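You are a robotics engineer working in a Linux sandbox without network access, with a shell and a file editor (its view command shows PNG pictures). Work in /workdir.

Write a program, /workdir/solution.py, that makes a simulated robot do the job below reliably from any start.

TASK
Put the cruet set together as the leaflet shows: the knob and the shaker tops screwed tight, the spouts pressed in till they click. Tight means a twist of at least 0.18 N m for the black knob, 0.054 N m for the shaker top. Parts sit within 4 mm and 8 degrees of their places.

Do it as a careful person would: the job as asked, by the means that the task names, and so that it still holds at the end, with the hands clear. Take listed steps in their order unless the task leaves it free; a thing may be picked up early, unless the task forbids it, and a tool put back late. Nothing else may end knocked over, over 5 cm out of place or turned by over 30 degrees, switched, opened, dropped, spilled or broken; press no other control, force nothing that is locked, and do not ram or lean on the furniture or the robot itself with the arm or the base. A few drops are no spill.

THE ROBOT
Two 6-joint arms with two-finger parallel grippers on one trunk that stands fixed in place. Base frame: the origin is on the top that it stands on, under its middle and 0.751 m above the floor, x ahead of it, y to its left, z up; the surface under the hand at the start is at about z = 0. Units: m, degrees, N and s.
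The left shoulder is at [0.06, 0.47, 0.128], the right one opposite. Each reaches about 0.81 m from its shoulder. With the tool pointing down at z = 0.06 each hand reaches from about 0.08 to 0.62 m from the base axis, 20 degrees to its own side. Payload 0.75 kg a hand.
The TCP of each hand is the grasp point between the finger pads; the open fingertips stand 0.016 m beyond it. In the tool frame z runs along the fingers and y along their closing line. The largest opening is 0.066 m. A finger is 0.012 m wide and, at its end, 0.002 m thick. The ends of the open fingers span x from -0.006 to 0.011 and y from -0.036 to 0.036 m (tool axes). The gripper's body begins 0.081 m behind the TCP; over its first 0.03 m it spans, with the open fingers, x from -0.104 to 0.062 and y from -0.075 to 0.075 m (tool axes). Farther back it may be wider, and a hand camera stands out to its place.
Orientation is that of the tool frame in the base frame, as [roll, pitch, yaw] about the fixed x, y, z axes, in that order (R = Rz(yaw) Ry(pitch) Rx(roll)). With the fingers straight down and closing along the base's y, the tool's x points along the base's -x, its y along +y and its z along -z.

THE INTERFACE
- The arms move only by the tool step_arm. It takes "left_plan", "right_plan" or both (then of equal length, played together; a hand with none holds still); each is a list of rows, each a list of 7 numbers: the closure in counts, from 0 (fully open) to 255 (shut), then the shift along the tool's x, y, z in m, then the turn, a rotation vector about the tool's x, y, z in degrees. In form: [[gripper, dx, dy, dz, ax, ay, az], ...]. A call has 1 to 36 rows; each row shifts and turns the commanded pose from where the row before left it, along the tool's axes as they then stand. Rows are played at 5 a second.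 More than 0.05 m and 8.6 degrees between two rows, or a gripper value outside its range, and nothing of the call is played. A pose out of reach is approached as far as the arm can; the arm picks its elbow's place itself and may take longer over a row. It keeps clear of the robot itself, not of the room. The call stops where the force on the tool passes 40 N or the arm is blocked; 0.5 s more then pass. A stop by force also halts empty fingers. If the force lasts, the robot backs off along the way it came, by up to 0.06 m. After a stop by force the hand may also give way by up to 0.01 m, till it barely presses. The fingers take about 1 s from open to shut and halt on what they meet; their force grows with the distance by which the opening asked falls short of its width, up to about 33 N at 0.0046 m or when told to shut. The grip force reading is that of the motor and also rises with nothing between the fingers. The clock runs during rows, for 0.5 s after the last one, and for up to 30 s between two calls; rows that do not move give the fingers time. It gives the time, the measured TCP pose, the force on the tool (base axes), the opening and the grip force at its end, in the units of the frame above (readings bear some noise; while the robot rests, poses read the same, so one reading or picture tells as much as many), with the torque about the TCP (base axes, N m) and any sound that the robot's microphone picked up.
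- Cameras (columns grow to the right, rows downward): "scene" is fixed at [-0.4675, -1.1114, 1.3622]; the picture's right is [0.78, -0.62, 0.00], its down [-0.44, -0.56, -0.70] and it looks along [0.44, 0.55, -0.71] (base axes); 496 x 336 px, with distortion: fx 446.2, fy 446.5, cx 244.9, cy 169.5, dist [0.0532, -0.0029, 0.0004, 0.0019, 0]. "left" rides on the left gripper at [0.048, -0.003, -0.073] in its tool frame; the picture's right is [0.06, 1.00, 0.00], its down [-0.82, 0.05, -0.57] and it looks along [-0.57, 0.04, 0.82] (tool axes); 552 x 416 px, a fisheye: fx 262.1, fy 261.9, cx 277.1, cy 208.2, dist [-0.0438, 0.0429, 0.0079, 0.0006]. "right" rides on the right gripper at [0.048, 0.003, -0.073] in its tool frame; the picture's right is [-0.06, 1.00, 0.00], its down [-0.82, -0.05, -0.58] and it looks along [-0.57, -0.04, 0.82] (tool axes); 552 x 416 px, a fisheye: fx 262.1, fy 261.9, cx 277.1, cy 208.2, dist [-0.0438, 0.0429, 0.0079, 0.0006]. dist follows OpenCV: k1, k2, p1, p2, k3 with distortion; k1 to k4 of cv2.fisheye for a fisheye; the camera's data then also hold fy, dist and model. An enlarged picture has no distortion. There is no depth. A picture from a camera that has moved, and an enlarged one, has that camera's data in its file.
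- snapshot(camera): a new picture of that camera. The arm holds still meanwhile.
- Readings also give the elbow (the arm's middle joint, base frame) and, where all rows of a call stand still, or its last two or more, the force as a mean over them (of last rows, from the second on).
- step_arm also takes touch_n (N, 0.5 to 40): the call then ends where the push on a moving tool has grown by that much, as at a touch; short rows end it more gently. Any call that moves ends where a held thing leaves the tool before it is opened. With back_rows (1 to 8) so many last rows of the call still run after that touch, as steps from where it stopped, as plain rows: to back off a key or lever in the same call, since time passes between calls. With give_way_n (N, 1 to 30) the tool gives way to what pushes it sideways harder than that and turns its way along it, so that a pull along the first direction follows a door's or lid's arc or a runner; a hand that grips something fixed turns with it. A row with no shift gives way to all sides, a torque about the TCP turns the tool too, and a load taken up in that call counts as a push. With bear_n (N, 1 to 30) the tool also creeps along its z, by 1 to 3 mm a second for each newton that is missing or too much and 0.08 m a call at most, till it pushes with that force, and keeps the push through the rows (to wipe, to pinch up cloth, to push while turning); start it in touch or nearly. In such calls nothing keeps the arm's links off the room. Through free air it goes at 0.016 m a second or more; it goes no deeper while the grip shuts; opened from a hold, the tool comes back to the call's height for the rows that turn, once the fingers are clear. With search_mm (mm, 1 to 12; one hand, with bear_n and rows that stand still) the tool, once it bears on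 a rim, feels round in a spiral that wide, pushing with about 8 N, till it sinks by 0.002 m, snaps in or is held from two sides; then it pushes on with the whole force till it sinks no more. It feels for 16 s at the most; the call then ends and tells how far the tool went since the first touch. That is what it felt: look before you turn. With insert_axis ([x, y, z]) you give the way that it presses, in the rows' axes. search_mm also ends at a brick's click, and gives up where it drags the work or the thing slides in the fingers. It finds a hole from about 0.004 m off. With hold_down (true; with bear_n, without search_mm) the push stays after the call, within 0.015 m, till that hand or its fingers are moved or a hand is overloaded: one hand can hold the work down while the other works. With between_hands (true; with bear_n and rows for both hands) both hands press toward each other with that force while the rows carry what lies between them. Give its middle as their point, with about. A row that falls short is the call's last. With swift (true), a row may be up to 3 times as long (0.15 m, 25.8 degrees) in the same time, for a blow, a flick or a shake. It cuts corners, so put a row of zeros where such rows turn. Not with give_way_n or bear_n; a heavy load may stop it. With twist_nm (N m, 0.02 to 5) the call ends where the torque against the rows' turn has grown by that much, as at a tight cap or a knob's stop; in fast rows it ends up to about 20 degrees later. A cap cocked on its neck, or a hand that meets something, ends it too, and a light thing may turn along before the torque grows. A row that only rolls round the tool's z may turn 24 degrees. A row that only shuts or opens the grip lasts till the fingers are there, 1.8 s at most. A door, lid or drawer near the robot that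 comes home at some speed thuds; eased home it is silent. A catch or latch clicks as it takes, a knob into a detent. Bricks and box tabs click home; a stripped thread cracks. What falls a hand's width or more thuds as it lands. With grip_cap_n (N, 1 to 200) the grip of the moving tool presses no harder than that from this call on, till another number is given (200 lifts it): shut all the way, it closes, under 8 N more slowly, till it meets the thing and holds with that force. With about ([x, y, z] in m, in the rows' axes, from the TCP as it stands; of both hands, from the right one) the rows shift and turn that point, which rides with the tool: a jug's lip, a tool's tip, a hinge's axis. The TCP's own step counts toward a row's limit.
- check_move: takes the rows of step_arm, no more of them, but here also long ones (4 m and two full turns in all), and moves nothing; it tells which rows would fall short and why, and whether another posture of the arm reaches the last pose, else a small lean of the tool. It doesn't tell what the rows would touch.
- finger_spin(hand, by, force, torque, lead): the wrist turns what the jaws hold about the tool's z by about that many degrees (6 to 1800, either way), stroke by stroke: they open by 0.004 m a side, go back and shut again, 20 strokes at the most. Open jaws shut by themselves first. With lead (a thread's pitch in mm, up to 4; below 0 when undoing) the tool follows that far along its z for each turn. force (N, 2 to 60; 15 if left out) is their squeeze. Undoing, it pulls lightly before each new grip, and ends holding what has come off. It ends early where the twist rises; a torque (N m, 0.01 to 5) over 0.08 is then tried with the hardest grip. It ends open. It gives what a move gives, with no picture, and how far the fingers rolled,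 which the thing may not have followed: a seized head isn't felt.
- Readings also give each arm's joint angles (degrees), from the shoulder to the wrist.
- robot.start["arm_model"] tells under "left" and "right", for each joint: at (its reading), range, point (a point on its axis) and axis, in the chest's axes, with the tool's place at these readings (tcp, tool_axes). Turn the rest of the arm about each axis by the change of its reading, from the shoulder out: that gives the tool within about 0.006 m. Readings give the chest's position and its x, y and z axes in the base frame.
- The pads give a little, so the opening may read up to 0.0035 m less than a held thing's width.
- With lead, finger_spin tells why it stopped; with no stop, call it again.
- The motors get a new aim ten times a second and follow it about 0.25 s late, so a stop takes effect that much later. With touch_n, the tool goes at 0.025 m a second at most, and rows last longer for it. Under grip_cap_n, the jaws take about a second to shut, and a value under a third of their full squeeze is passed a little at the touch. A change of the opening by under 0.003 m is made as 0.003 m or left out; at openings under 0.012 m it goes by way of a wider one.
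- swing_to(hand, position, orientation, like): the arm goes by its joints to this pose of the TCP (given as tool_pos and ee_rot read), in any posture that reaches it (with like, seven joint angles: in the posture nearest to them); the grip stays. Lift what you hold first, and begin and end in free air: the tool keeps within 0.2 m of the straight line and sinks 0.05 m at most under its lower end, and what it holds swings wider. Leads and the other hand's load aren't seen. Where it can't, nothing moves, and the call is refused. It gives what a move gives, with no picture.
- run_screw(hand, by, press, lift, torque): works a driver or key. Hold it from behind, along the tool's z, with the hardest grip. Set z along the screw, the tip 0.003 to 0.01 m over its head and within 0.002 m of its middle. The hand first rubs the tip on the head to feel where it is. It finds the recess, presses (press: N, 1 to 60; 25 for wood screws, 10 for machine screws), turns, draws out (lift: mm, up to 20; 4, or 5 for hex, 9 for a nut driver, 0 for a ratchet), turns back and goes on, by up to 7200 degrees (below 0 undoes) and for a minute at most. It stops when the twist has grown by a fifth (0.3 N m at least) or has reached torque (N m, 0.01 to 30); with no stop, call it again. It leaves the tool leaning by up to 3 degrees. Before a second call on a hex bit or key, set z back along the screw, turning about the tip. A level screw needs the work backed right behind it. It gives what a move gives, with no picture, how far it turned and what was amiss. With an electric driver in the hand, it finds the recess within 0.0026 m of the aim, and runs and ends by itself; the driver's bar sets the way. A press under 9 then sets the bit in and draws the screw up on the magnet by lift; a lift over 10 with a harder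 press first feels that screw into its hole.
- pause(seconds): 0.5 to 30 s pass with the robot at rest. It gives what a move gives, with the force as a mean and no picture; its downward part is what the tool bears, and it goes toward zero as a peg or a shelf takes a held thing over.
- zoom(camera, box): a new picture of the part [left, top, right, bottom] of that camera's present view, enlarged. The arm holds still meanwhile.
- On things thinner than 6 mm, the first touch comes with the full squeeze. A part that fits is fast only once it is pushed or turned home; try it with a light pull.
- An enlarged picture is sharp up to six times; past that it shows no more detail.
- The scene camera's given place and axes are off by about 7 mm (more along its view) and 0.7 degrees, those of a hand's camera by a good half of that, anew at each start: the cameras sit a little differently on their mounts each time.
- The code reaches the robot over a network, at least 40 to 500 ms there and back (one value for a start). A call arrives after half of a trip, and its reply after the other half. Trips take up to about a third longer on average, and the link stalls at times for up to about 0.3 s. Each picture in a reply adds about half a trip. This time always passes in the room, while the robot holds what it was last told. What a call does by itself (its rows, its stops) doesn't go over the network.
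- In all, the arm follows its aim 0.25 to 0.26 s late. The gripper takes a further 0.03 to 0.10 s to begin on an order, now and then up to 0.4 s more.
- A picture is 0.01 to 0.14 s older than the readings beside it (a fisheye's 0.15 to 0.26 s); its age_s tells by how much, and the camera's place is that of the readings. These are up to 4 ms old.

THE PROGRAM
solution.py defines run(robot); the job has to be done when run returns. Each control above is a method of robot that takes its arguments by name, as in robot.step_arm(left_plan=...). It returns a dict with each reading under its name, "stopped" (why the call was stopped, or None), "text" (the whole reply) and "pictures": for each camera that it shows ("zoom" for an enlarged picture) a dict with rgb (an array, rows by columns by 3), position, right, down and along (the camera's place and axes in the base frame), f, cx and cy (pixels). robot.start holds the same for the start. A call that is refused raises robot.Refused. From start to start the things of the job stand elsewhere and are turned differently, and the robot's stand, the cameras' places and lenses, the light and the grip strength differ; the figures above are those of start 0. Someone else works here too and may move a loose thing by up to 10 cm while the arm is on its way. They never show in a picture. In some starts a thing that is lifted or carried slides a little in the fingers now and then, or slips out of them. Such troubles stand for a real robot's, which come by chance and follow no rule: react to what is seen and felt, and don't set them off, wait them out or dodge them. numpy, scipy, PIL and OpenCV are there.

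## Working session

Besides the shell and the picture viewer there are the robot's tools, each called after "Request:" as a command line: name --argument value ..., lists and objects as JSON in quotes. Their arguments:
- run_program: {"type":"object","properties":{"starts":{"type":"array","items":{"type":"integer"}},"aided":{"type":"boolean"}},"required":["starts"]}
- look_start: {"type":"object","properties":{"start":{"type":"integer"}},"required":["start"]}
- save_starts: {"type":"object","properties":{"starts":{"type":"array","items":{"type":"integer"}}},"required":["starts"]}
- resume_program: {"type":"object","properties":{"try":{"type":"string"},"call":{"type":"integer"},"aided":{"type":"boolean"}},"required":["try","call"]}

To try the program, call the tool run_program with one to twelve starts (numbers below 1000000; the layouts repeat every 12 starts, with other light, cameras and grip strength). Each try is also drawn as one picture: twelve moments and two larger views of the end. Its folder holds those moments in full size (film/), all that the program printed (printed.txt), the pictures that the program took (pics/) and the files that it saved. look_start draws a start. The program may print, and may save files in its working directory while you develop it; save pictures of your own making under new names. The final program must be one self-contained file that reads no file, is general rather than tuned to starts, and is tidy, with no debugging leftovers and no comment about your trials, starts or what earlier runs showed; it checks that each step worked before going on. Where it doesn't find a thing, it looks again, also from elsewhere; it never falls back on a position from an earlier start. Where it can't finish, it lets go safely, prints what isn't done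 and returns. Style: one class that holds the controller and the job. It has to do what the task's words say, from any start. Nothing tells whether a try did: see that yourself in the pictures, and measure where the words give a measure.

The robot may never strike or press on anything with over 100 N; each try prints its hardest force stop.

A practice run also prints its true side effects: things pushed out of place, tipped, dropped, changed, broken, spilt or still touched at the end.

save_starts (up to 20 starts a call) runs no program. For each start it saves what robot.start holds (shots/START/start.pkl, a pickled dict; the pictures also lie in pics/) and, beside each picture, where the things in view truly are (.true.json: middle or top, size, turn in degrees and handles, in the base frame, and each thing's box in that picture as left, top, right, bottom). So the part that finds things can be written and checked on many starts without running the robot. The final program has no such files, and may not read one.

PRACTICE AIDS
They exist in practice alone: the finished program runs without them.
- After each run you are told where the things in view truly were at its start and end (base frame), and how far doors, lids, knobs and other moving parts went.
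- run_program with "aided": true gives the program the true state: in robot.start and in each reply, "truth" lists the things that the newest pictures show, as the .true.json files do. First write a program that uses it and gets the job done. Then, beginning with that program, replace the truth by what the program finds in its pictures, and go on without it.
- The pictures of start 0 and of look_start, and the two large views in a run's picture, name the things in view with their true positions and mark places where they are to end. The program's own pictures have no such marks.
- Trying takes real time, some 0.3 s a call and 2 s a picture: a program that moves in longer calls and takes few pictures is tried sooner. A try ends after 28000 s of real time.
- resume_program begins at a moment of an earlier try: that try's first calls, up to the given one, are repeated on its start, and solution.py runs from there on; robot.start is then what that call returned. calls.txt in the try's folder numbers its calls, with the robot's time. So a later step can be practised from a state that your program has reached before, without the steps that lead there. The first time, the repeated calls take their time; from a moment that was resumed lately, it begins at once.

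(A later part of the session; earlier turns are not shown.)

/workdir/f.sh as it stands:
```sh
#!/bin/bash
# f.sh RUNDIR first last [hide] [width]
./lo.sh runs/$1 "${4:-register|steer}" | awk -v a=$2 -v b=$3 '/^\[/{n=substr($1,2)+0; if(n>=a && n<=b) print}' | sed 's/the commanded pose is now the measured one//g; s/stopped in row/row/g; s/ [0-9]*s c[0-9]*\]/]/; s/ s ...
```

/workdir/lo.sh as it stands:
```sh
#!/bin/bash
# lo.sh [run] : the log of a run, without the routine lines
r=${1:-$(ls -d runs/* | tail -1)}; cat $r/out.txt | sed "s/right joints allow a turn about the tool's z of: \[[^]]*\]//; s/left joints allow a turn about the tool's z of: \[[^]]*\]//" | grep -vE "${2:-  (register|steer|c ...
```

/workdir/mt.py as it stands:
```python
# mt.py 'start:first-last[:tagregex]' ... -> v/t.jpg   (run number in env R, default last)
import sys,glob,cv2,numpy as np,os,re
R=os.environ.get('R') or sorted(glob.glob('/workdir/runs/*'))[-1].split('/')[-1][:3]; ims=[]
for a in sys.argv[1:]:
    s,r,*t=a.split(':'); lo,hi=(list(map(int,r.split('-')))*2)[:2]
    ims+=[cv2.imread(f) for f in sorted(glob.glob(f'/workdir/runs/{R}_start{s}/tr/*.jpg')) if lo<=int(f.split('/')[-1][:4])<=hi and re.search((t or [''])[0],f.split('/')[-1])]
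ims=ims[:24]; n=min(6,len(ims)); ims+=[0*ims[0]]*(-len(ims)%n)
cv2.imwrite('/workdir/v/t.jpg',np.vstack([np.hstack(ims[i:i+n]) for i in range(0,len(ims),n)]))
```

```bash
cd /workdir && cat src/f_handle.py
```

```text
    # ------------------------------------------------------------------ looking closely

    def nearest_first(self, point):
        return sorted(self.arms, key=lambda arm: norm(point - arm.shoulder))

    def close_view(self, centre, radius, solids, worth):
        """An enlarged picture of a place from the direction of most worth, in a list that is empty if there is none."""
        points = centre + 0.5 * min(radius, 0.03) * np.vstack([heading(np.arange(5) * 0.4 * np.pi), UP])
        for arm in self.nearest_first(centre):
            if not arm.held and self.go_and_see(arm, points, worth, solids, 0.12 + radius):
                return [self.zoom(arm, centre, radius)]
        return []

    @staticmethod
    def from_a_new_side(views, centre, rise):
        """The worth of lines of sight: best at the given rise and square to those of the pictures so far."""
        sides = [unit((view.centre - centre)[:2]) for view in views]
        return lambda sights: -6 * (sights[:, 2] - rise) ** 2 - 2 * sum(dot(unit(sights[:, :2]), side) ** 2 for side in sides)

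    def set_on_ground(self, thing):
        """Make a thing's pose agree with its resting on what lies under it."""
        if thing.frame[2, 2] > np.cos(4 * DEG if thing.shape.turned else 1.5 * DEG):
            self.shift_thing(thing, np.zeros(3), turn_onto(thing.frame[:, 2], UP), middle_of(thing))
        if thing.shape.turned:
            gap = distance_to(self.scenery([thing.name]), thing.position + thing.shape.hull @ thing.frame.T, 0.02).min()
            thing.position = thing.position - UP * gap * (abs(gap) < 0.004)

    @staticmethod
    def shift_thing(thing, shift, rotation, pivot):
        thing.position, thing.frame = pivot + shift + rotation @ (thing.position - pivot), rotation @ thing.frame

    def turn_over(self, thing):
        self.shift_thing(thing, np.zeros(3), turn(np.pi * thing.frame[:, 0]), middle_of(thing))

    def inspect(self, thing):
        """Look at a thing from two sides or more and note exactly how it lies; tells whether it is there."""
        shape, centre, solids, views = thing.shape, middle_of(thing), self.scenery([thing.name]), []
        frames = LOOSE_ATTITUDES if shape.turned else turn_about(2, np.arange(-12, 13, 2) * DEG) @ thing.frame
        radius, reversible = shape.reach + 0.012, shape.name in ("stem", "collar")
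        for _ in range(2):
            views += self.close_view(centre, radius, solids, self.from_a_new_side(views, centre, 0.6))
        fit = self.fit_near(shape, centre, views, solids, frames, 0.011)
        if fit is None or fit.merit < 0.2 and fit.support < 0.5:
            return False
        if not self.convinces(fit) or shape.turned and not reversible and (fit.lead < 12 or fit.support < 0.62):
            end = unit(fit.frame[:, 2] * np.sign(fit.frame[2, 2] + 0.5) + 0.7 * UP)
            views += self.close_view(middle_of(fit), radius, solids, lambda sights: 4 * sights @ end)
            fit = self.fit_near(shape, middle_of(fit), views, solids, frames, 0.008)
        if fit is None or not self.convinces(fit):
            return False
        thing.position, thing.frame = fit.position, fit.frame
        if reversible and thing.frame[2, 2] < 0:
            self.turn_over(thing)
        if shape.turned:
            thing.frame = frame_along(thing.frame[:, 2])
        self.set_on_ground(thing)
        return True

    def locate(self, name):
        """A loose thing with its present pose; it is searched for if it is not where it was."""
        thing, arms = self.things.get(name), self.arms
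        if thing and not any(self.inspect(thing) for _ in range(1 if thing.shape.turned else 2)):
            arms = self.nearest_first(self.things.pop(name).position)
        self.search_for([name], arms)
        if name not in self.things:
            raise Setback("the %s is nowhere to be seen" % name)
        return self.things[name]

    def locate_set(self):
        """Measure again where the stand is; all that is on it counts as one thing meanwhile."""
        parts = {name: self.things.pop(name) for name in ["stand"] + self.fitted}
        base = parts.get("rack", parts["stand"])
        origin, attitude = base.position, base.frame
        solids = np.vstack([self.solids_of(part) for part in parts.values()])
        solids = placed_solids(solids, -origin @ attitude, attitude.T)
        SHAPES["set"] = finish_shape(Record(**{**vars(base.shape), "name": "set", "solids": solids}))
        self.things["set"] = Record(name="set", shape=SHAPES["set"], position=origin, frame=attitude)
        try:
            found = self.locate("set")
        finally:
            self.things.pop("set", None)
            self.things.update(parts)
        shift, twist = (found.position - origin) * [1, 1, 0], turn_vector(found.frame @ attitude.T) * UP
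        trust = 0.4 if norm(shift) < 0.004 and norm(twist) < 1.2 * DEG else 1
        for part in parts.values():
            self.shift_thing(part, trust * shift, turn(trust * twist), origin)

    # ------------------------------------------------------------------ picking up and setting down

    def steer(self, arm, position, frame, tolerance, step=0.008, point=np.zeros(3)):
        """Move straight to a pose in free air, and correct until a point of the tool is where it should be."""
        for _ in range(4):
            self.move_straight(arm, position, frame, step)
            origin, attitude = self.pose(arm)
            if norm((origin + attitude @ point - position - frame @ point) * [1, 1, 0.6]) < tolerance:
                return

    @staticmethod
    def grasp_pose(thing, grasp, back=0.0):
        frame = thing.frame @ grasp.frame
        return thing.position + thing.frame @ grasp.position - back * frame[:, 2], frame

    def look_again(self, arm, thing, prior, span):
        """Correct a thing's pose by one enlarged picture from the hand that is at it."""
        view = self.zoom(arm, middle_of(thing), thing.shape.reach + 0.01)
        view.slack = scatter(0.35)
        seen = self.refine(thing, [view], self.scenery([thing.name]), 1.5 * MM, prior, span)
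        if seen.support < 0.45:
            raise Setback("the %s is not where it was" % thing.name)
        thing.position, thing.frame = seen.position, seen.frame
        if holder := self.holder_of(thing):
            self.hold(holder, thing)

    def reach_for(self, thing, grasp, back, prior):
        """Bring the open fingers round a thing, from some way back."""
        arm = grasp.arm
        self.travel(arm, inverse(arm, *self.grasp_pose(thing, grasp, back))[0])
        self.set_opening(arm, grasp.width + 2 * grasp.play)
        self.look_again(arm, thing, prior, 0.007)
        self.steer(arm, *self.grasp_pose(thing, grasp, 0.7 * grasp.retreat), 1.5 * MM)
        self.steer(arm, *self.grasp_pose(thing, grasp), 1.6 * MM)

    def grip(self, thing, grasp, force):
        """Shut the fingers; that centres the thing between them."""
        arm = grasp.arm
        arm.grasp = grasp
        self.set_opening(arm, 0, grip_cap_n=force)
        if not -4.5 * MM < arm.opening - grasp.width < 2.5 * MM or arm.opening < 2 * MM:
            raise Setback("the %s was not gripped properly" % thing.name)
        position, frame = self.pose(arm)
        contact, across = thing.position + grasp.height * thing.frame[:, 2], frame[:, 1]
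        axis = thing.frame[:, 2] - across * (thing.frame[:, 2] @ across)
        self.shift_thing(thing, across * ((position - contact) @ across), turn_onto(thing.frame[:, 2], axis), contact)
        self.hold(arm, thing)

    def pick(self, thing, grasp):
        """Take a thing and lift it clear."""
        arm = grasp.arm
        self.reach_for(thing, grasp, grasp.retreat, belief((2.5, 2.5, 1), 0.7))
        self.grip(thing, grasp, GRIP_FORCE if thing.shape.turned else HARD_GRIP)
        self.lift_out(arm, 0.025)
        self.check_grip(arm)

    def lift_out(self, arm, least):
        """Raise the held thing straight up, by so much at least and right out of its seat if it is in there."""
        thing = arm.held.thing
        if thing.name in STEPS and STEPS[thing.name].carrier in ("stand", *self.fitted):
            seat = self.seat_of(thing.name)
            if norm((thing.position - seat.position)[:2]) < 0.012:
                least = max(least, seat.depth + 2 * HOVER - self.height_over(arm, seat))
        if least > 0:
            self.move_straight(arm, self.pose(arm)[0] + least * UP, step=0.007, free=False)

    def hand_over(self, giver, seconds):
        """Pass the held thing to the other hand, which takes it with one of the given grasps; tells whether one fits."""
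        thing = giver.held.thing
        plan = self.plan_handover(thing, self.present_grasp(giver), seconds)
        if plan is None:
            return False
        self.travel(giver, plan.posture, step=0.026)
        self.check_grip(giver)
        self.reach_for(thing, plan.grasp, plan.grasp.retreat + STANDOFF, belief(2.5, 0.7))
        self.grip(thing, plan.grasp, GRIP_FORCE)
        self.release(giver, STANDOFF)
        self.rest(giver)
        self.check_grip(giver.other)
        return True

    def room_round(self, thing, rooms=(AMPLE, NARROW, TIGHT)):
        """The first of the rooms with which a thing can be gripped, or None."""
        return next((room for room in rooms if any(self.rank_grasps(arm, thing, room=room) for arm in self.arms)), None)

    def first_grasp(self, thing, goal=None, rise=0.0):
        """The best grasp that serves for taking a thing to a goal, else one from which the other hand can take it over."""
        def best(*purpose):
            grasps = [grasp for arm in self.arms for grasp in self.rank_grasps(arm, thing, *purpose, room=room)[:8]]
            return sorted(grasps, key=lambda grasp: -grasp.merit)

        room = self.room_round(thing)
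        if not room:
            raise Setback("there is no way to grip the %s" % thing.name)
        choices = best(goal, rise)[:1]
        if goal and thing.shape.turned and not (choices and choices[0].merit > 0.6):
            firsts = best()
            seconds = {arm.name: self.rank_grasps(arm.other, thing, goal, rise, room=None)[:24] for arm in self.arms}
            for first in firsts:
                if self.plan_handover(thing, first, seconds[first.arm.name]):
                    return first
        return (choices or best())[0]

    def loose_things(self, apart_from):
        return [self.things[name] for name in self.to_do() if name in self.things and self.things[name] is not apart_from]

    def in_the_way(self, thing):
        """The loose things that lean on a large one, or the fewest neighbours without which a thing could be gripped."""
        others = sorted(self.loose_things(thing), key=lambda other: -self.overlap(other, self.solids_of(thing)) + 0.1 * norm(
            middle_of(other) - middle_of(thing)))
        if not thing.shape.turned and (leaning := [other for other in others if self.overlap(other, self.solids_of(thing)) > -0.002]):
            return leaning
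        for group in [()] + [(other,) for other in others[:4]] + list(itertools.combinations(others[:3], 2)):
            for other in group:
                del self.things[other.name]
            room = self.room_round(thing, (NARROW,))
            self.things.update({other.name: other for other in group})
            if room:
                return group
        return ()

    def set_aside(self, things):
        """Move those of the things that can be gripped to free places; tells whether there were any."""
        things = [thing for thing in things if thing.shape.turned and self.room_round(thing)]
        for thing in things:
            thing = self.locate(thing.name)
            self.pick(thing, self.first_grasp(thing))
            self.park(self.holder_of(thing))
        return bool(things)

    def fetch(self, thing, goal, rise):
        """Get a thing into a hand that can lower it to a goal, passing it between the hands if need be; returns that arm."""
        if not self.holder_of(thing):
            self.pick(thing, self.first_grasp(thing, goal, rise))
        for _ in range(4):
            arm = self.holder_of(thing)
            if self.plan_release(arm, goal, rise) is not None:
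                return arm
            if not (thing.shape.turned and (self.hand_over(arm, self.rank_grasps(arm.other, thing, goal, rise, room=None)[:24])
                                            or self.hand_over(arm, self.rank_grasps(arm.other, thing, room=None)[:60]))):
                break
        self.park(self.holder_of(thing))
        raise Setback("the %s cannot be put in place as it was held" % thing.name)

    @staticmethod
    def has_load(arm):
        return arm.held and arm.opening > max(arm.grasp.width - 5 * MM, 2 * MM)

    def spin_seen(self, thing, view, solids):
        """The attitude of a thing that may have turned about its own axis between the fingers."""
        angles = np.arange(-100, 101, 2) * DEG
        frames = thing.frame @ turn_about(2, angles)
        votes = [self.edge_votes(Record(shape=thing.shape, position=thing.position, frame=frame), view, solids, 0.004)[0].max()
                 for frame in frames]
        return frames[np.argmax((np.array(votes) + 1) * (1 + 0.2 * np.exp(-abs(angles) / (15 * DEG))))]

    def slid_fits(self, thing, view, solids, tool):
        """Fits of a held thing at the poses to which it may have slid or swivelled between the pads."""
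        frames, middle = turn(np.outer(np.arange(-36, 37, 3) * DEG, tool[:, 1])) @ thing.frame, middle_of(thing)
        for along in np.linspace(-1, 1, 7) * min(0.6 * thing.shape.reach, 0.027):
            for guess in self.search(thing.shape, middle + along * thing.frame[:, 2], [view], frames, 0.01, solids, (-1, 1), 2):
                guess.position -= tool[:, 1] * ((middle_of(guess) - middle) @ tool[:, 1])
                yield self.refine(guess, [view], solids, 2 * MM, belief((5, 0.6, 5), (0.6, 5, 0.6), tool), 0.003)

    def check_grip(self, arm):
        """See whether the held thing is still in the fingers, and how it sits there."""
        thing, tool = arm.held.thing, self.pose(arm)[1]
        view = self.zoom(arm, middle_of(thing), thing.shape.reach + 0.016)
        if not self.has_load(arm):
            raise Setback("the %s has slipped out of the fingers" % thing.name)
        view.slack, solids = scatter(0.35), self.scenery([thing.name])
        if not thing.shape.turned:
            thing.frame = self.spin_seen(thing, view, solids)
        fit = self.refine(thing, [view], solids, 1.5 * MM, belief((1.5, 0.6, 1.5), (0.6, 1.5, 1.5), tool), 0.004)
        if fit.support < (0.7 if thing.shape.turned else 0.55):
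            slid = max(self.slid_fits(thing, view, solids, tool), key=lambda slid: slid.tally[0] @ [1, -0.45, 0])
            fit = slid if slid.support > max(fit.support + 0.03 + 4 / slid.tally[0, 1], 0.55) else fit
        if fit.support < 0.3 and thing.shape.turned:
            raise Setback("the %s does not sit well in the fingers" % thing.name)
        thing.position, thing.frame = fit.position, fit.frame
        self.hold(arm, thing)

    @staticmethod
    def tool_for(arm, position, frame):
        """The TCP pose that puts the held thing at a pose."""
        attitude = frame @ arm.held.frame.T
        return position - attitude @ arm.held.position, attitude

    def release(self, arm, standoff=0.0):
        """Let go, and back the fingers away from the thing."""
        arm.held = None
        self.set_opening(arm, arm.grasp.width + 2 * RELEASE_PLAY)
        position, frame = self.pose(arm)
        self.move_straight(arm, position - (arm.grasp.retreat + standoff) * frame[:, 2], frame, 0.008)

    def carry(self, arm, position, frame):
        """Bring the held thing to a pose, the last part of the way from above; it may shift in the fingers meanwhile."""
        for _ in range(3):
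            tool, attitude = self.tool_for(arm, position, frame)
            above, slack = inverse(arm, tool + np.array([[0.018], [0.009], [0]]) * UP, np.array([attitude] * 3))
            if slack.max() < -3 * DEG:
                raise Setback("the %s is out of reach of its place as it is held" % arm.held.thing.name)
            goal = above[np.argmax(slack > min(0, slack.max() - DEG))]
            self.travel(arm, goal, 0.02, 0.026 if arm.held.thing.shape.turned else 0.018)
            self.check_grip(arm)
            if norm(turn_vector(self.tool_for(arm, position, frame)[1] @ attitude.T)) < 6 * DEG:
                break
        self.move_straight(arm, *self.tool_for(arm, position, frame), 0.008)

    def set_down(self, arm, position, frame):
        thing = arm.held.thing
        self.carry(arm, position + 0.012 * UP, frame)
        self.move_straight(arm, *self.tool_for(arm, position - MM * UP, frame), 0.003, free=False)
        self.release(arm)
        thing.position, thing.frame = np.r_[thing.position[:2], position[2]], turn_onto(thing.frame[:, 2], frame[:, 2]) @ thing.frame

    def park(self, arm):
        """Set the held thing down on a free patch of a board, upright if the grasp allows."""
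        thing, shape = arm.held.thing, arm.held.thing.shape
        solids = self.scenery([thing.name])
        spots = np.vstack([self.things[name].position + self.random.uniform((-0.1, -0.085, 0.01), (0.1, 0.085, 0.01), (60, 3))
                           @ self.things[name].frame.T for name in BOARDS])
        room = distance_to(solids[solids[:, 2] > 0.008], spots + 0.01 * UP, 0.1) - 0.15 * norm(spots - arm.shoulder)
        for lying, spot in itertools.product((False, True)[:1 + shape.turned], spots[np.argsort(-room)[:12]]):
            frame = frame_along(heading(self.random.uniform(0, 2 * np.pi))) if lying else turn_about(2, self.random.uniform(0, 2 * np.pi))
            position = spot - frame @ shape.middle * [1, 1, 0] - UP * (shape.hull @ frame[2]).min()
            frame = self.plan_release(arm, Record(position=position, frame=frame), 0.02)
            if frame is not None and self.overlap(Record(shape=shape, position=position + 0.006 * UP, frame=frame), solids) < -0.004:
                return self.set_down(arm, position, frame)
        self.put_down_here(arm)

    def put_down_here(self, arm):
        """Lower the held thing straight down until it or the hand is about to touch, and let go."""
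        position, frame = self.pose(arm)
        path, slack = inverse(arm, position - np.arange(0, position[2], 0.003)[:, None] * UP, frame)
        clear = (self.clearance(arm, path, self.moving_balls(arm), self.obstacles(arm)) > 0) & (slack > -3 * DEG)
        self.follow(arm, path[:np.argmin(np.r_[clear, False]) + 1], free=False)
        self.release(arm)

    # ------------------------------------------------------------------ putting parts in place

    def register(self, views, thing):
        """Correct pictures from one camera pose so that a thing lies in them where it is believed to be."""
        views[0].slack = scatter(2.2)
        fit = self.refine(thing, views[:1], self.scenery([thing.name]), 1.2 * MM, belief(0.01, 0.01))
        if fit.support < 0.3 or fit.tally[0, 1] < 8:
            return []
        for view in views:
            view.centre, view.slack = view.centre - fit.shifts[0][0], fit.shifts[0][1] + scatter(0.1)
        return views

    def sight_in(self, arm, seat):
        """Measure where the held part hangs against its seat, from two sides."""
        part, views = arm.held.thing, []
        mouth = seat.position + seat.depth * seat.frame[:, 2]
        if part.name == "rack":
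            mouth = mouth + RACK_PLATE * UP
        points = np.vstack([mouth + 0.012 * heading(np.arange(6) * np.pi / 3) + height * UP for height in (-0.004, 0.022)])
        solids = self.scenery([part.name, seat.carrier.name])
        for camera in [arm] * part.shape.turned + [arm.other] * 3:
            worth = self.from_a_new_side(views, mouth, 0.3 * part.shape.turned)
            if camera is not arm and not self.go_and_see(camera, points, worth, solids, 0.2):
                break
            pictures = [self.zoom(camera, mouth + 0.005 * UP, 0.036)]
            if part.shape.reach > 0.03 and camera is not arm:
                pictures.append(self.zoom(camera, middle_of(part), part.shape.reach + 0.008))
            views += self.register(pictures, seat.carrier)
            if views:
                fit = self.refine(part, views, self.scenery([part.name]), 1.2 * MM, belief(3, 1.2), 0.006)
                if fit.support < 0.64 and part.shape.turned and camera is not arm:
                    wide = self.refine(part, views, self.scenery([part.name]), 2 * MM, belief(9, 3), 0.016)
                    fit = wide if wide.support > fit.support + 0.04 else fit
                lever = np.hstack([np.eye(3), skew(middle_of(fit) - mouth)])[:2]
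                if fit.support > (0.53 if part.shape.turned else 0.4) and np.linalg.eigvalsh(lever @ fit.spread @ lever.T).max() < (0.65 * MM) ** 2 and camera is not arm:
                    self.shift_thing(part, np.zeros(3), fit.frame @ part.frame.T, self.pose(arm)[0])
                    self.hold(arm, part)
                    seat.position = seat.position + part.position - fit.position
                    return
        raise Setback("the %s cannot be seen over its place" % part.name)

    def line_up(self, arm, name):
        """Bring the held part exactly over its seat; returns the seat, turned as the part is."""
        seat = self.seat_of(name)
        seat.frame = self.plan_release(arm, seat, seat.depth + HOVER)
        rise = seat.depth + (HOVER if arm.held.thing.shape.turned else 3 * HOVER)
        self.carry(arm, seat.position + rise * UP, seat.frame)
        self.sight_in(arm, seat)
        self.steer(arm, *self.tool_for(arm, seat.position + (seat.depth + 0.004) * UP, seat.frame), MM, point=arm.held.position)
        return seat

    def height_over(self, arm, seat):
        return (arm.held.thing.position - seat.position) @ seat.frame[:, 2]

    def lower(self, arm, seat, height, step):
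        """Lower the held part to a height over its seat; returns by how much it falls short."""
        self.move_straight(arm, *self.tool_for(arm, seat.position + height * seat.frame[:, 2], seat.frame), step, free=False)
        return self.height_over(arm, seat) - height

    def circle(self, arm, seat, height, radius):
        """Rub the held part once round a small circle while aiming at a height over its seat."""
        position, frame = self.tool_for(arm, seat.position + height * seat.frame[:, 2], seat.frame)
        around = np.vstack([heading(self.random.uniform(0, 2 * np.pi) + np.arange(10) * np.pi / 4), np.zeros(3)]) * radius
        self.follow(arm, inverse(arm, position + around, frame)[0], free=False)

    def square_up(self, arm, seat, height):
        """Turn the held part to match its seat again; it may have turned between the pads on its way down the rod."""
        part = arm.held.thing
        position, frame = part.position, part.frame
        self.check_grip(arm)
        part.position, part.frame = position, turn(turn_vector(part.frame @ frame.T) * UP) @ frame
        self.hold(arm, part)
        self.lower(arm, seat, height, 0.004)

    def feed(self, arm, seat, goal, enough=0.0):
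        """Lower the held part to a height over its seat in short steps, and rub it round where it catches above enough."""
        part = arm.held.thing
        while (height := self.height_over(arm, seat)) > goal + 2 * MM:
            stride = 0.009 if height > seat.depth - 0.02 else 0.014
            caught = self.lower(arm, seat, max(height - stride, goal - 2.5 * MM), 0.004) > 2.2 * MM
            height = self.height_over(arm, seat)
            for radius, deeper in RUBS:
                if caught and height > goal + 2 * MM:
                    self.circle(arm, seat, height - deeper, radius)
                    caught = self.height_over(arm, seat) > max(height - 2.2 * MM, goal + 2 * MM)
            if caught and self.height_over(arm, seat) > max(goal + 2 * MM, enough):
                raise Setback("the %s does not go into its place" % part.name)
            if caught:
                return
            if height < seat.depth - 2 * MM:
                offset = part.position - seat.position
                seat.position += 0.5 * (offset - seat.frame[:, 2] * (offset @ seat.frame[:, 2]))

    def press_in(self, part, seat):
        """Push a part down ever harder till it is home, clicks or cannot be pushed harder; tells whether it clicked."""
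        if (arm := self.holder_of(part)) and part.shape.name == "spout" and arm.grasp.height < NOZZLE_FOOT:
            self.release(arm)
            self.see_in_seat(part)
        if not self.holder_of(part):
            grasp = self.first_grasp(part)
            self.reach_for(part, grasp, grasp.retreat, belief(2, 1))
            self.grip(part, grasp, GRIP_FORCE)
        arm, push, clicked, spare = self.holder_of(part), 6, False, 3
        self.set_opening(arm, 0, grip_cap_n=HARD_GRIP)
        stroke = self.begin_stroke(arm)
        while push < 37 and spare and not clicked and self.reply[arm.name + "_ft_force"][2] < 32:
            height = self.height_over(arm, seat)
            stroke.position[2] = self.pose(arm)[0][2]
            self.swing(stroke, 0.0, push)
            clicked = "snap" in str(self.reply.get("heard"))
            if part.name == "liner" and self.height_over(arm, seat) > max(height - 3 * MM, MM):
                self.wring(stroke, seat, push)
            if self.height_over(arm, seat) > height - 4 * MM:
                push += 3
            spare -= part.shape.name != "spout" and self.height_over(arm, seat) < 2 * MM
        self.follow(arm, [self.joints(arm)], free=False)
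        if self.height_over(arm, seat) > STARTED[part.shape.name]:
            raise Setback("the %s cannot be pressed in" % part.name)
        return clicked
```

```bash
cd /workdir && cat src/d_survey.py src/c_where.py
```

```text
    def look_round(self, arm, poses, jitter):
        """Wide pictures of an arm's half of the table from all round."""
        views = []
        for pose in poses[arm.name]:
            *position, yaw, lean = pose + jitter * self.random.normal(0, (0.02, 0.02, 0.005, 12, 4))
            goal, slack = inverse(arm, np.array(position), tool_frame(yaw * DEG, lean * DEG))
            if slack > 0 and self.clearance(arm, goal, self.moving_balls(arm), self.obstacles(arm)) > 0.015:
                self.travel(arm, goal, 0.035)
                views.append(self.snapshot(arm))
        self.rest(arm, 0.035)
        return views

    def missing(self, names=LARGE_THINGS + SMALL_THINGS):
        return [name for name in names if name not in self.things]

    def take_stock(self, names, views, area, sure):
        """Find things in pictures, group by group, each in what those before it leave unexplained; then look on the rack too."""
        refuted, grey = [], [name for name in SMALL_THINGS if "metal" in shape_of(name).tints]
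        for group, known in ((LARGE_THINGS + ("set",), ()), (set(SMALL_THINGS) - set(grey), ("rack",)),
                             (SMALL_THINGS, ("rack",) + SMALL_THINGS), (SMALL_THINGS, SMALL_THINGS)):
            if wanted := [name for name in self.missing(names) if name in group]:
                self.find_things(wanted, self.table_grid(views, area, [name for name in known if name in self.things]), sure, refuted)
            self.unseen = self.blanket(names)

    def blanket(self, names):
        """What the arms keep out of while some things may be anywhere."""
        lost = self.missing(names)
        return UNSEEN[:bool(lost) + bool({"stand", "set"} & set(lost))]

    def survey(self):
        """Photograph the table from all round, calibrate both arms on the pictures and find what is there."""
        for arm in self.arms:
            start = self.joints(arm)
            self.follow(arm, self.joint_path(arm, [start, self.shifted(arm, start, 0.06 * UP)], 0.03))
            self.lose_anchor(arm)
        self.rest(self.arms[1], 0.035)
        views = [view for arm in self.arms for view in self.look_round(arm, SURVEY, 0)]
        marks = self.calibrate(views)
        self.measure_light(views)
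        self.fixtures, self.unseen = np.vstack([SURROUNDS, self.find_leaflet(marks, views)]), UNSEEN[:2]
        self.find_boards(self.table_grid(views))
        self.take_stock(self.missing(), views, WORK_AREA, SURE)
        self.search_for(self.missing(), self.arms[::-1])

    def forget_moved(self, views):
        """Strike off the loose things that new pictures no longer show where they were; returns them by name."""
        moved = {}
        for name in [name for name in SMALL_THINGS if name in self.things and name not in self.fitted]:
            thing, solids = self.things[name], self.scenery([name])
            best = self.best_views(views, middle_of(thing), solids, 4)
            if len(best) > 2 and norm(best[1].centre - thing.position) < 0.4 and not self.holder_of(thing):
                fit = self.refine(thing, best, solids, 2 * MM, belief(3, 5))
                if self.judge(fit, best, solids) < 2 * DOUBTFUL and fit.support < 0.5:
                    moved[name] = self.things.pop(name)
        return moved

    def search_for(self, names, arms):
        """Look round with one arm after the other until the things are found; both keep high meanwhile.

        Other things that have left their places are searched for too, and stay obstacles there if they are not found.
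        """
        views, moved = [], {}
        try:
            for (poses, area), arm in itertools.product(((SURVEY, WORK_AREA), (OUTSKIRTS, WHOLE_TABLE)), arms):
                if self.missing(names + list(moved)) and not arm.held:
                    self.withdraw(arm.other)
                    self.withdraw(arm)
                    self.unseen = self.blanket(names)
                    views += self.look_round(arm, poses, 1)
                    moved.update(self.forget_moved(views))
                    self.take_stock(list(dict.fromkeys(names + self.missing(self.to_do()))), views, area, 1.0)
        finally:
            self.things, self.unseen = {**moved, **self.things}, UNSEEN[:0]

    # ------------------------------------------------------------------ finding things

    def measure_light(self, views):
        for arm in self.arms:
            tones = np.vstack([self.tones(view.rgb[::4, ::4]).reshape(-1, 3) for view in views if view.arm is arm])
            arm.light = np.median(tones[tones[:, 0] > np.percentile(tones[:, 0], 80)], 0)

    def best_views(self, views, centre, solids, count, radius=0.015):
        """The nearest pictures that show a place, from different sides if possible."""
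        if not views:
            return []
        points = centre + radius * np.vstack([heading(np.arange(5) * 0.4 * np.pi), UP])
        worth = np.array([self.unblocked(view, points, solids).mean() ** 2 / norm(centre - view.centre) for view in views])
        sights, chosen = unit([view.centre - centre for view in views]), []
        while len(chosen) < count and worth.max() > 0.2:
            best = worth.argmax()
            chosen.append(views[best])
            worth *= 1 - 0.5 * np.exp(-(angle_between(sights, sights[best]) / (25 * DEG)) ** 2)
            worth[best] = 0
        return chosen

    def tint_share(self, thing, views, solids):
        """How well the pictures show a shape's colours on its surface, and other colours round it."""
        shape, sums = thing.shape, np.full((2, 2), [0.0, 1e-9])
        points, normals = thing.position + shape.skin[:, :3] @ thing.frame.T, shape.skin[:, 3:6] @ thing.frame.T
        for view in views:
            facing = dot(unit(view.centre - points), normals)
            shown = facing > 0.25
            shown[shown] = self.unblocked(view, points[shown], solids)
            if shown.any():
                around = heading(np.arange(12) * np.pi / 6) @ frame_along(middle_of(thing) - view.centre).T
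                girth = ((points - middle_of(thing)) @ around.T).max(0)[:, None] + 0.007
                both = np.vstack([points[shown], middle_of(thing) + around * girth])
                tones = self.tones(self.sample(view.rgb, project(view, both)[None])[0])
                match = np.array([self.tint_match(view, tones, tint) for tint in shape.tints])
                area = (facing * shape.skin[:, 6])[shown]
                sums[0] += np.choose(shape.skin[shown, 7].astype(int), match[:, :-12]) @ area, area.sum()
                sums[1] += match[-1, -12:].mean(), 1
        inside, outside = sums[:, 0] / sums[:, 1]
        return max(inside - 0.6 * outside * (shape.turned and shape.tints[-1] != "metal"), 0)

    @staticmethod
    def silhouette(view, solids):
        """A mask of the pixels that small solids cover."""
        mask = np.zeros(view.rgb.shape[:2], np.uint8)
        for solid in solids:
            rim = heading(np.arange(16) * np.pi / 8)
            points = np.vstack([np.sign(rim) * solid[12:15] + rim * radius + end * solid[14] * UP
                                for end, radius in zip((-1, 1), solid[15:])]) @ solid[3:12].reshape(3, 3).T + solid[:3]
            if (unit(points - view.centre) @ view.frame[:, 2] > 0.2).all():
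                cv2.fillConvexPoly(mask, cv2.convexHull(np.int32(project(view, points))), 1)
        return cv2.dilate(mask, np.ones((5, 5), np.uint8))

    def table_grid(self, views, area=WORK_AREA, known=()):
        """A grid over the table, with the colour that each picture shows at each point unless a known thing explains it."""
        points = np.stack(np.meshgrid(np.arange(*area[:2], GRID_STEP), np.arange(*area[2:], GRID_STEP),
                                      GRID_LEVELS, indexing="ij"), -1)
        known, seen = np.vstack([ROBOT_SOLIDS[3:]] + [self.solids_of(self.things[name]) for name in known]), []
        for view in views:
            coarse = points[1::3, 1::3, 1:2]
            clear = self.unblocked(view, coarse.reshape(-1, 3), ROBOT_SOLIDS[1:]).reshape(coarse.shape[:3])
            clear = np.pad(np.kron(clear, np.ones((3, 3, 1), np.float32)), ((0, 2), (0, 2), (0, 0)))
            weight = ndimage.minimum_filter(clear, (3, 3, 1))[:len(points), :points.shape[1]]
            weight = np.float32(weight / norm(points - view.centre) ** 2 * (norm(points - view.centre) < 0.6))
            pixels = project(view, points).reshape(len(points), -1, 2)
            weight *= self.sample(self.silhouette(view, known), pixels).reshape(weight.shape) == 0
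            seen.append((view, weight, self.sample(view.rgb, pixels).reshape(points.shape)[weight > 0]))
        return Record(points=points, seen=seen, votes={})

    def tint_votes(self, grid, tint):
        """For each grid point, how much the pictures agree that it has a colour."""
        if tint not in grid.votes:
            total, weights = np.zeros((2,) + grid.points.shape[:3], np.float32)
            for view, weight, colours in grid.seen:
                total[weight > 0] += weight[weight > 0] * self.tint_match(view, self.tones(colours), tint)
                weights += weight
            grid.votes[tint] = total / (weights + 12)
        return grid.votes[tint]

    def find_boards(self, grid):
        """The two boards show as light rectangles on the dark table; their outlines tell which is which."""
        light = np.minimum(self.tint_votes(grid, "board")[..., 0], 0.5) - 0.3
        marks = np.arange(-40, 41) * GRID_STEP
        cells = np.stack(np.meshgrid(marks, marks, [0.005], indexing="ij"), -1)[:, :, 0]
        frames, fits = turn_about(2, np.arange(0, 180, 1.5) * DEG), {}
        for name in BOARDS:
            shape, fits[name] = SHAPES[name], []
            masks = [np.clip(0.5 - solid_distance(shape.solids[0], cells @ frame) / GRID_STEP, 0, 1) for frame in frames]
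            scores = np.array([cv2.filter2D(light, -1, mask, borderType=cv2.BORDER_CONSTANT) for mask in masks])
            for _ in BOARDS:
                k, *cell = np.unravel_index(scores.argmax(), scores.shape)
                centre = grid.points[tuple(cell)][0] * [1, 1, 0]
                views = self.best_views([entry[0] for entry in grid.seen], centre + 0.01 * UP, ROBOT_SOLIDS, 7, 0.1)
                guesses = [Record(shape=shape, position=centre, frame=frame) for frame in frames[k] @ turn_about(2, np.arange(4) * np.pi / 2)]
                fits[name].append(max((self.refine(guess, views, ROBOT_SOLIDS, 0.004, LEVEL, 0.025) for guess in guesses),
                                      key=lambda fit: fit.support))
                scores[:, norm(grid.points[:, :, 0] - centre) < 0.25] = -np.inf
        pairs = [pair for pair in itertools.product(*fits.values()) if norm(pair[0].position - pair[1].position) > 0.15]
        for name, fit in zip(BOARDS, max(pairs, key=lambda pair: pair[0].support + pair[1].support)):
            fit.name, self.things[name] = name, fit

    def standing_out(self, grid, tint, height, inside, gap):
        """For each grid point, how much more of a tint a footprint shows than the band round it, on any side."""
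        votes = self.tint_votes(grid, tint)[..., abs(GRID_LEVELS - 0.005 - height).argmin()]
        band = abs(gap - 0.012) < 0.006
        sides = [band & (FOOTPRINT @ way > 0.7 * norm(FOOTPRINT)) for way in heading(np.arange(6) * np.pi / 3)]
        own, *around = (cv2.filter2D(votes, -1, np.float32(mask / mask.sum()), borderType=cv2.BORDER_REPLICATE)
                        for mask in [inside] + sides)
        return own - 0.35 * np.mean(around, 0) - 0.45 * np.max(around, 0)

    def footprint_scores(self, shape, grid):
        """For each way in which a shape may rest, a score for each grid point and the height of the shape's middle."""
        if not shape.turned:
            votes = self.tint_votes(grid, shape.tints[0])[..., abs(GRID_LEVELS - 0.005 - shape.skin[0, 2]).argmin()]
            votes = votes * (distance_to(self.fixtures, grid.points[:, :, 0], 0.02) > 0.015)
            return [ndimage.gaussian_filter(votes, 0.3 * shape.reach / GRID_STEP)], [shape.middle[2]]
        size, lying = shape.solids[:, 15:].max(), []
        floors, gap = np.array([0, SOCKET_FLOOR - 0.005][:1 + (shape.name == "dipper")]), norm(FOOTPRINT) - size
        scores = [self.standing_out(grid, shape.tints[-1], floor + shape.skin[:, 2].mean(), gap < 0, gap) for floor in floors]
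        for frame in attitudes([90], 15):
            local = FOOTPRINT @ frame + shape.middle
            gap = distance_to(shape.solids, local, 0.03)
            masks = [(gap < MM) & (abs(local[..., 2:] - shape.skin[shape.skin[:, 7] == k, 2]).min(-1) < GRID_STEP)
                     for k in range(len(shape.tints))]
            lying.append(sum(self.standing_out(grid, tint, size, mask, gap) * mask.sum()
                             for tint, mask in zip(shape.tints, masks)) / np.sum(masks))
        return scores + [np.max(lying, 0)], np.r_[floors + shape.middle[2], size]

    def proposals(self, shape, grid):
        """Likely places of a shape's middle, the best first."""
        scores, middles = self.footprint_scores(shape, grid)
        points = grid.points[None, :, :, 0] * [1, 1, 0] + np.multiply.outer(middles, UP)[:, None, None] + 0.005 * UP
        scores = np.array(scores) * (distance_to(np.vstack([ROBOT_SOLIDS[1:], self.fixtures]), points * [1, 1, 0.5], 0.02) > 0.015)
        if shape.turned:
            scores *= distance_to(self.scenery(BOARDS), points, 0.004) > 0.002
        while scores.max() > 0.03:
            best = np.unravel_index(scores.argmax(), scores.shape)
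            yield points[best]
            near = norm(points - points[best]) < max(0.6 * shape.reach, 0.02)
            scores[near] *= 0.75
            scores[best[0], near[best[0]]] = 0

    def fit_near(self, shape, centre, views, solids, frames, span):
        """The best fit of a shape that rests near a point; its merit tells how sure the pictures make it."""
        views = self.best_views(views, centre, solids, 5 if shape.turned else 7, 0.5 * shape.reach)
        if not views:
            return None
        levels = np.arange(-0.001, max(centre[2] * shape.turned, 0.025), 0.002)
        columns = centre * [1, 1, 0] + np.multiply.outer((0.3, 1), shape.reach * heading(np.arange(8) * np.pi / 4)).reshape(-1, 1, 3)
        ground = ((distance_to(solids, columns + levels[:, None] * UP, 0.001) < 0) * (levels + 0.001)).max(1)
        fits = [self.refine(guess, views, solids, 1.1 * shape.spacing, LOOSE if shape.turned else LEVEL)
                for guess in self.search(shape, centre, views, frames, span, solids, (ground.min(), ground.max()))]
        best = max(fits, key=lambda fit: self.judge(fit, views, solids))
        if shape.turned:
            other = Record(shape=shape, position=best.position, frame=best.frame)
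            self.turn_over(other)
            other = self.refine(other, views, solids, 1.1 * shape.spacing)
            self.judge(other, views, solids)
            best, other = sorted((best, other), key=lambda fit: -self.evidence(fit))
            best.lead = self.evidence(best) - self.evidence(other)
        elif 0.25 < best.support < 0.6:
            askew = self.refine(best, views, solids, 1.1 * shape.spacing)
            if self.judge(askew, views, solids) > 1.2 * best.merit:
                best = askew
        return best

    @staticmethod
    def evidence(fit):
        """What speaks for a fit against its reverse: each edge found counts for it, each edge missed counts against it."""
        found, expected, _ = fit.tally.sum(0)
        return 60 * fit.merit + found - 0.66 * expected

    def judge(self, fit, views, solids):
        """Give a fit its merit, by outline, colour and contact with the ground."""
        shape = fit.shape
        gap = distance_to(solids, fit.position + shape.edges[:, :3] @ fit.frame.T, 0.02).min()
        gap = max(abs(gap), self.overlap(fit, solids)) * shape.turned
        coverage = min(1.0, fit.sightings / min(2.5, 0.7 * len(views)))
        fit.merit = fit.support * np.sqrt(self.tint_share(fit, views, solids) * coverage) / (1 + (gap / 0.007) ** 2)
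        return fit.merit

    @staticmethod
    def convinces(fit):
        """Whether a fit to close pictures surely shows its thing; a clear outline makes up for a dull colour."""
        return fit.merit > (0.27 if fit.support > 0.6 else 0.35) or fit.support > TOLD_BY_OUTLINE.get(fit.shape.name, 1)

    @staticmethod
    def overlap(thing, solids):
        """How deep a thing reaches into solids."""
        balls = thing.shape.balls
        return (balls[:, 3] - distance_to(solids, thing.position + balls[:, :3] @ thing.frame.T, 0.02)).max()

    def candidates(self, shape, wanted, grid, sure):
        """Fits of a shape at the likeliest places, until enough of them are sure."""
        views, solids, found = [entry[0] for entry in grid.seen], self.scenery(), []
        frames = LOOSE_ATTITUDES if shape.turned else turn_about(2, np.arange(0, 360, 4) * DEG)
        for place in itertools.islice(self.proposals(shape, grid), 6 + 3 * wanted if shape.turned else 4):
            if any(fit.merit > SURE and norm(middle_of(fit) - place) < shape.reach for fit in found):
                continue
            fit = self.fit_near(shape, place, views, solids, frames, max(0.011, 0.4 * shape.reach))
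            found += [fit] if fit else []
            if sum(fit.merit > sure for fit in found) >= wanted + (shape.name in ("spout", "top")):
                break
        return found

    def find_things(self, names, grid, sure, refuted):
        """Look for things anywhere in a grid's pictures; the best fits take their places first, unsure ones after a close look."""
        shapes = [shape_of(name).name for name in names]
        fits = [fit for kind in dict.fromkeys(shapes) for fit in self.candidates(SHAPES[kind], shapes.count(kind), grid, sure)]
        for fit in sorted(fits, key=lambda fit: -fit.merit):
            fit.name = next((name for name in names if shape_of(name) is fit.shape and name not in self.things), None)
            tried = [norm(middle_of(fit) - place) for shape, place in refuted if shape is fit.shape]
            if fit.name and fit.merit > DOUBTFUL and len(tried) < 4 and min(tried, default=1) > 0.008 \
                    and self.overlap(fit, self.scenery()) < 0.007:
                self.things[fit.name] = fit
                if fit.merit < sure and not self.inspect(fit):
                    refuted.append((fit.shape, middle_of(self.things.pop(fit.name))))

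    def find_leaflet(self, marks, views):
        """A solid for the leaning leaflet and the room behind it, from the landmarks on its face and its bright paper."""
        marks = marks[(marks[:, 2] > 0.02) & (marks[:, 0] > 0.42) & (norm(marks[:, :2]) < 0.9)]
        frames = turn_about(2, np.arange(-45, 46) * DEG) @ turn_about(1, LEAFLET_LEAN)
        depths = marks @ frames[:, :, 0].T
        level = abs(depths[:, None] - depths) < 0.003
        if len(marks) == 0 or level.sum(1).max() < 8:
            return UNSEEN[2:]
        mark, k = np.unravel_index(level.sum(1).argmax(), depths.shape)
        face = marks[level[mark, :, k]] @ frames[k] / MM
        depth, across = np.median(face[:, 0]), np.median(face[:, 1]) + np.arange(-450, 451, 5)
        foot = depth * np.tan(LEAFLET_LEAN)
        strip = np.array(list(itertools.product([depth], across, foot + np.arange(15, 120, 15)))) * MM @ frames[k].T
        paper = np.zeros(len(strip))
        for view in views:
            bright = self.tones(self.sample(view.rgb, project(view, strip)[None])[0])[:, 0] - view.arm.light[0] > -0.6
            paper += (bright - 0.6) * self.unblocked(view, strip, ROBOT_SOLIDS)
        fill = np.convolve(np.sign(paper).reshape(len(across), -1).sum(1), np.ones(LEAFLET_WIDTH // 5), "same")
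        middles = across[fill > fill.max() - 10]
        solid = box((depth - 2, middles.min() - LEAFLET_WIDTH / 2 - 5, foot), (depth + 200, middles.max() + LEAFLET_WIDTH / 2 + 5, foot + 315))
        return placed_solids([solid], np.zeros(3), frames[k])
```

```bash
cd /workdir && ./f.sh 057_start78 936 1075 | cut -c1-170 | head -60; echo; ./f.sh 057_start79 745 860 | cut -c1-170 | head -50; R=057 python3 mt.py '78:958-1004:sight_in|reach_for|see_in|inspect_top' '79:762-793:sight_in|reach_for|see_in|inspect_top'
```

```text
[936]    see_in_seat sugar sup 0.64 n 48 d [ 0.  -0.4 -0.1]
[936]   seen height -0.1
[936] DONE sugar sugar [1, 0, 0] t0
[936] ===== top 1 0
[942]    inspect set merit 0.40 lead 0.00 sup 0.68 d [-0.2  0.4 -1.3] tilt 0 
[946]    inspect top merit 0.62 lead 45.19 sup 0.84 d [-0.7  0.  -1.3] tilt 20 
[946] pick top 1 left lean -15 h 12 touch 12 merit 2.58 at [172.5 315.9   5.7] z [  0.8  -0.  -10. ]
[950]    reach_for top sup 0.83 n 48 d [ 1.9  0.9 -1.1] rot [0.  0.1 0. ]
[955]    check_grip top sup 0.81 n 43 d [ 0.4  0.4 -0.3] rot [-0.  -0.6  0. ]
[955]   width 33.0 force 20.4
[957]    check_grip top sup 0.78 n 44 d [-0.8 -0.6  1.1] rot [-0.   0.1  0. ]
[959]    sight_in top sup 0.71 n 43 d [-0.5 -0.4 -0. ] rot [0. 0. 0.]
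[961]    sight_in top sup 0.76 n 84 d [-0.8 -0.3  2.1] rot [-0.7  0.5 -0. ]
[964]   lower to 5.4 short 2.4 off [-2. -1.] F [-1.0, 0.0, 7.1]
[965]   circle 1.0 at 4.0 short 3.6 off [-1. -1.] F [1.4, -3.5, 1.5]
[968]   strokes left lean 15 h 15 touch 9 stroke 165
[971]    reach_for top sup 0.34 n 54 d [-0.8 -1.3 -1. ] rot [-0.  0.  0.]
[971] SETBACK the top 1 is not where it was @ fit_part>screw_tight>reach_for>look_again
[973] ===== top 1 1
[977]    inspect set merit 0.34 lead 0.00 sup 0.66 d [ 1.1 -0.1 -0.8] tilt 0 
[978]    see_in_seat top sup 0.49 n 37 d [-0.3 -0.6 -2. ]
[978]   seen height -2.0
[978]   strokes left lean 30 h 10 touch 9 stroke 150
[982]    reach_for top sup 0.48 n 39 d [-3.1  0.1 -4.4] rot [-0.  0. -0.]
[985] SETBACK the top 1 was not gripped properly @ fit_part>screw_tight>grip
[989] ===== top 1 2
[994]    inspect set merit 0.39 lead 0.00 sup 0.67 d [0.1 0.1 1. ] tilt 0 
[995]    see_in_seat top sup 0.33 n 42 d [-0.6  0.6 -1.3]
[998]    see_in_seat top sup 0.37 n 62 d [-0.   1.1 -2. ]
[1000]    see_in_seat top sup 0.36 n 101 d [-0.   1.1 -1.9]
[1000]   seen height inf
[1004]    inspect top NO VIEWS
[1004] SEARCH ['top 1']
[1029]    inspect top merit 0.50 lead 25.36 sup 0.80 d [-1.7  2.1 -6.5] tilt 180 
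[1029] STOCK missing [] top 1 60
[1029]   handover left 150 h 2 -> (-15, 12, array([206.4,  82.7, 195. ]))
[1029] pick top 1 left lean 150 h 2 touch 12 merit 0.10 at [268.2 119.4  17.9] z [-1.  -5.  -8.6]
[1033]    reach_for top sup 0.90 n 77 d [-0.2  0.5 -0.5] rot [ 0. -0.  0.]
[1038]    check_grip top sup 0.90 n 70 d [-0.3 -0.4 -0.4] rot [ 0.1 -0.1 -0.1]
[1038]   width 33.1 force 22.6
[1038]   handover left 150 h 2 -> (30, 15, array([291.7, 195.9, 155.1]))
[1040]    check_grip top sup 0.89 n 70 d [-0.1 -0.4 -0.1] rot [0. 0. 0.]
[1043]    reach_for top sup 0.85 n 47 d [-0.3 -1.3 -1.1] rot [-0.  -0.  -0.1]
[1051]    check_grip top sup 0.85 n 50 d [ 0.2 -0.3  0. ] rot [-0.   0.3 -0.1]
[1054]    check_grip top sup 0.81 n 51 d [0.  0.  0.3] rot [-0.  -0.2  0.1]
[1056]    sight_in top sup 0.82 n 50 d [ 0.1 -1.9  0.6] rot [ 0.  -0.2  0. ]
[1058]    sight_in top sup 0.80 n 89 d [-1.7 -3.1  2.4] rot [-0.   0.3 -0. ]
[1061]   lower to 5.6 short 0.9 off [0.2 0. ] F [-0.6, -1.0, 2.3]
[1062]   circle 1.0 at 4.0 short 2.4 off [0.4 0.5] F [-0.4, -1.6, 1.2]
[1065]   stroke 50 [-1] off [ 0.  -0.8  0.8] Fz 1.1
[1067]   strokes left lean 15 h 10 touch 8 stroke 150
[1071]    reach_for top sup 0.87 n 56 d [-0.8  0.2 -1.6] rot [-0.  0.  0.]

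[747]    inspect top merit 0.66 lead 49.31 sup 0.80 d [-0.3  1.2 -0. ] tilt 0 TRUE [ 20.9 100.2   1.1] tilt 0
[747] pick top 2 left lean 15 h 12 touch 6 merit 2.44 at [188.1 272.8   9.7] z [ 1.6  2.  -9.7]
[750]    reach_for top sup 0.73 n 55 d [-0.1 -0.  -0.3] rot [-0.  0. -0.]
[756]    check_grip top sup 0.86 n 41 d [-0.1  0.8 -0.3] rot [-0.2  0.3 -0.1]
[756]   width 32.8 force 19.2
[758]    check_grip top sup 0.77 n 41 d [0.  0.1 0.1] rot [-0.   0.1 -0. ]
[760]    sight_in top sup 0.76 n 43 d [ 1.2 -0.2  1.6] rot [-0.  0. -0.]
[762]    sight_in top sup 0.44 n 93 d [ 3.3  0.5 -1.4] rot [ 0.8 -0.6 -0. ]
[762]    sight_in top sup 0.48 n 96 d [-2.3 -2.1 -5.6] rot [3.8 0.8 0. ]
[764]    sight_in top sup 0.63 n 137 d [-0.4  1.7  0.9] rot [-0.3 -0.1 -0. ]
[764]    sight_in top sup 0.49 n 145 d [-1.5 -2.3 -5.8] rot [3.6 0.6 0. ]
[767]   lower to 4.8 short 3.6 off [-0.1 -1.3] F [-0.9, 0.8, 11.1]
[768]   circle 1.0 at 4.0 short 4.3 off [ 0.1 -1.6] F [-1.0, 3.2, 4.5]
[771]   stroke 115 [-4] off [-1.2 -0.4 -0.2] Fz 3.0
[773]   strokes left lean 30 h 10 touch 9 stroke 145
[777]    reach_for top sup 0.27 n 58 d [-3.6  0.5  1.9] rot [0. 0. 0.]
[777] SETBACK the top 2 is not where it was @ fit_part>screw_tight>reach_for>look_again
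[780] ===== top 2 1
[784]    inspect set merit 0.47 lead 0.00 sup 0.79 d [-0.4  0.5 -0.2] tilt 0 
[786]    see_in_seat top sup 0.41 n 58 d [ 0.4 -0.1 13.3]
[789]    see_in_seat top sup 0.35 n 96 d [ 0.2 -0.5 14.8]
[789]   seen height inf
[793]    inspect top merit 0.17 lead 20.57 sup 0.36 d [10.6 -6.1  3.8] tilt 92 TRUE [-17.9 337.7 -73.1] tilt 0
[793] SEARCH ['top 2']
[818]    inspect top merit 0.46 lead 27.39 sup 0.77 d [ 0.7 -1.1 -7.1] tilt 180 TRUE [ 55.9 293.4  11.7] tilt 0
[818] STOCK missing [] top 2 63
[818]   handover left -120 h 5 -> (-15, 12, array([214. , 189.8, 145.4]))
[818] pick top 2 left lean -120 h 5 touch 11 merit 0.41 at [153.1  79.6  17.9] z [ 7.7 -4.  -4.9]
[822]    reach_for top sup 0.82 n 103 d [ 0.7  1.4 -1.3] rot [ 0.3  0.5 -0. ]
[827]    check_grip top sup 0.84 n 68 d [0.8 0.1 0.1] rot [ 0.2  0.3 -0. ]
[827]   width 32.9 force 18.6
[827]   handover left -120 h 5 -> (15, 12, array([381.1,  62.3, 211.8]))
[831]    check_grip top sup 0.88 n 94 d [-0.2 -0.2  0.1] rot [ 0.  -0.4 -0.2]
[834]    reach_for top sup 0.84 n 46 d [1.7 1.5 1.4] rot [ 0. -0. -0.]
[842]    check_grip top sup 0.81 n 48 d [0.1 0.4 0.5] rot [ 0.2  0.2 -0. ]
[844]    check_grip top sup 0.72 n 48 d [-0.4  0.3 -0.3] rot [-0.1  0.2 -0. ]
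[846]    sight_in top sup 0.78 n 45 d [ 5.8 -2.2  0.9] rot [0. 0. 0.]
[848]    sight_in top sup 0.50 n 85 d [ 0.2 -2.4  0.4] rot [0.2 0.2 0. ]
[848]    sight_in top sup 0.40 n 89 d [-2.3 -3.3 -0.2] rot [1.3 1.9 0.1]
[851]    sight_in top sup 0.51 n 130 d [ 0.8  0.4 -1.5] rot [ 0.3  0.2 -0. ]
[851]    sight_in top sup 0.54 n 131 d [ 0.4  0.3 -1.7] rot [-0.1  0.7  0. ]
[854]    sight_in top sup 0.50 n 173 d [ 0.8  0.4 -1.5] rot [ 0.   0.2 -0. ]
[854]    sight_in top sup 0.49 n 178 d [ 0.6  0.3 -1.8] rot [-0.4  0.8  0. ]
[854] SETBACK the top 2 cannot be seen over its place @ fit_part>put_in>line_up>sight_in
[860] ===== top 2 2
```

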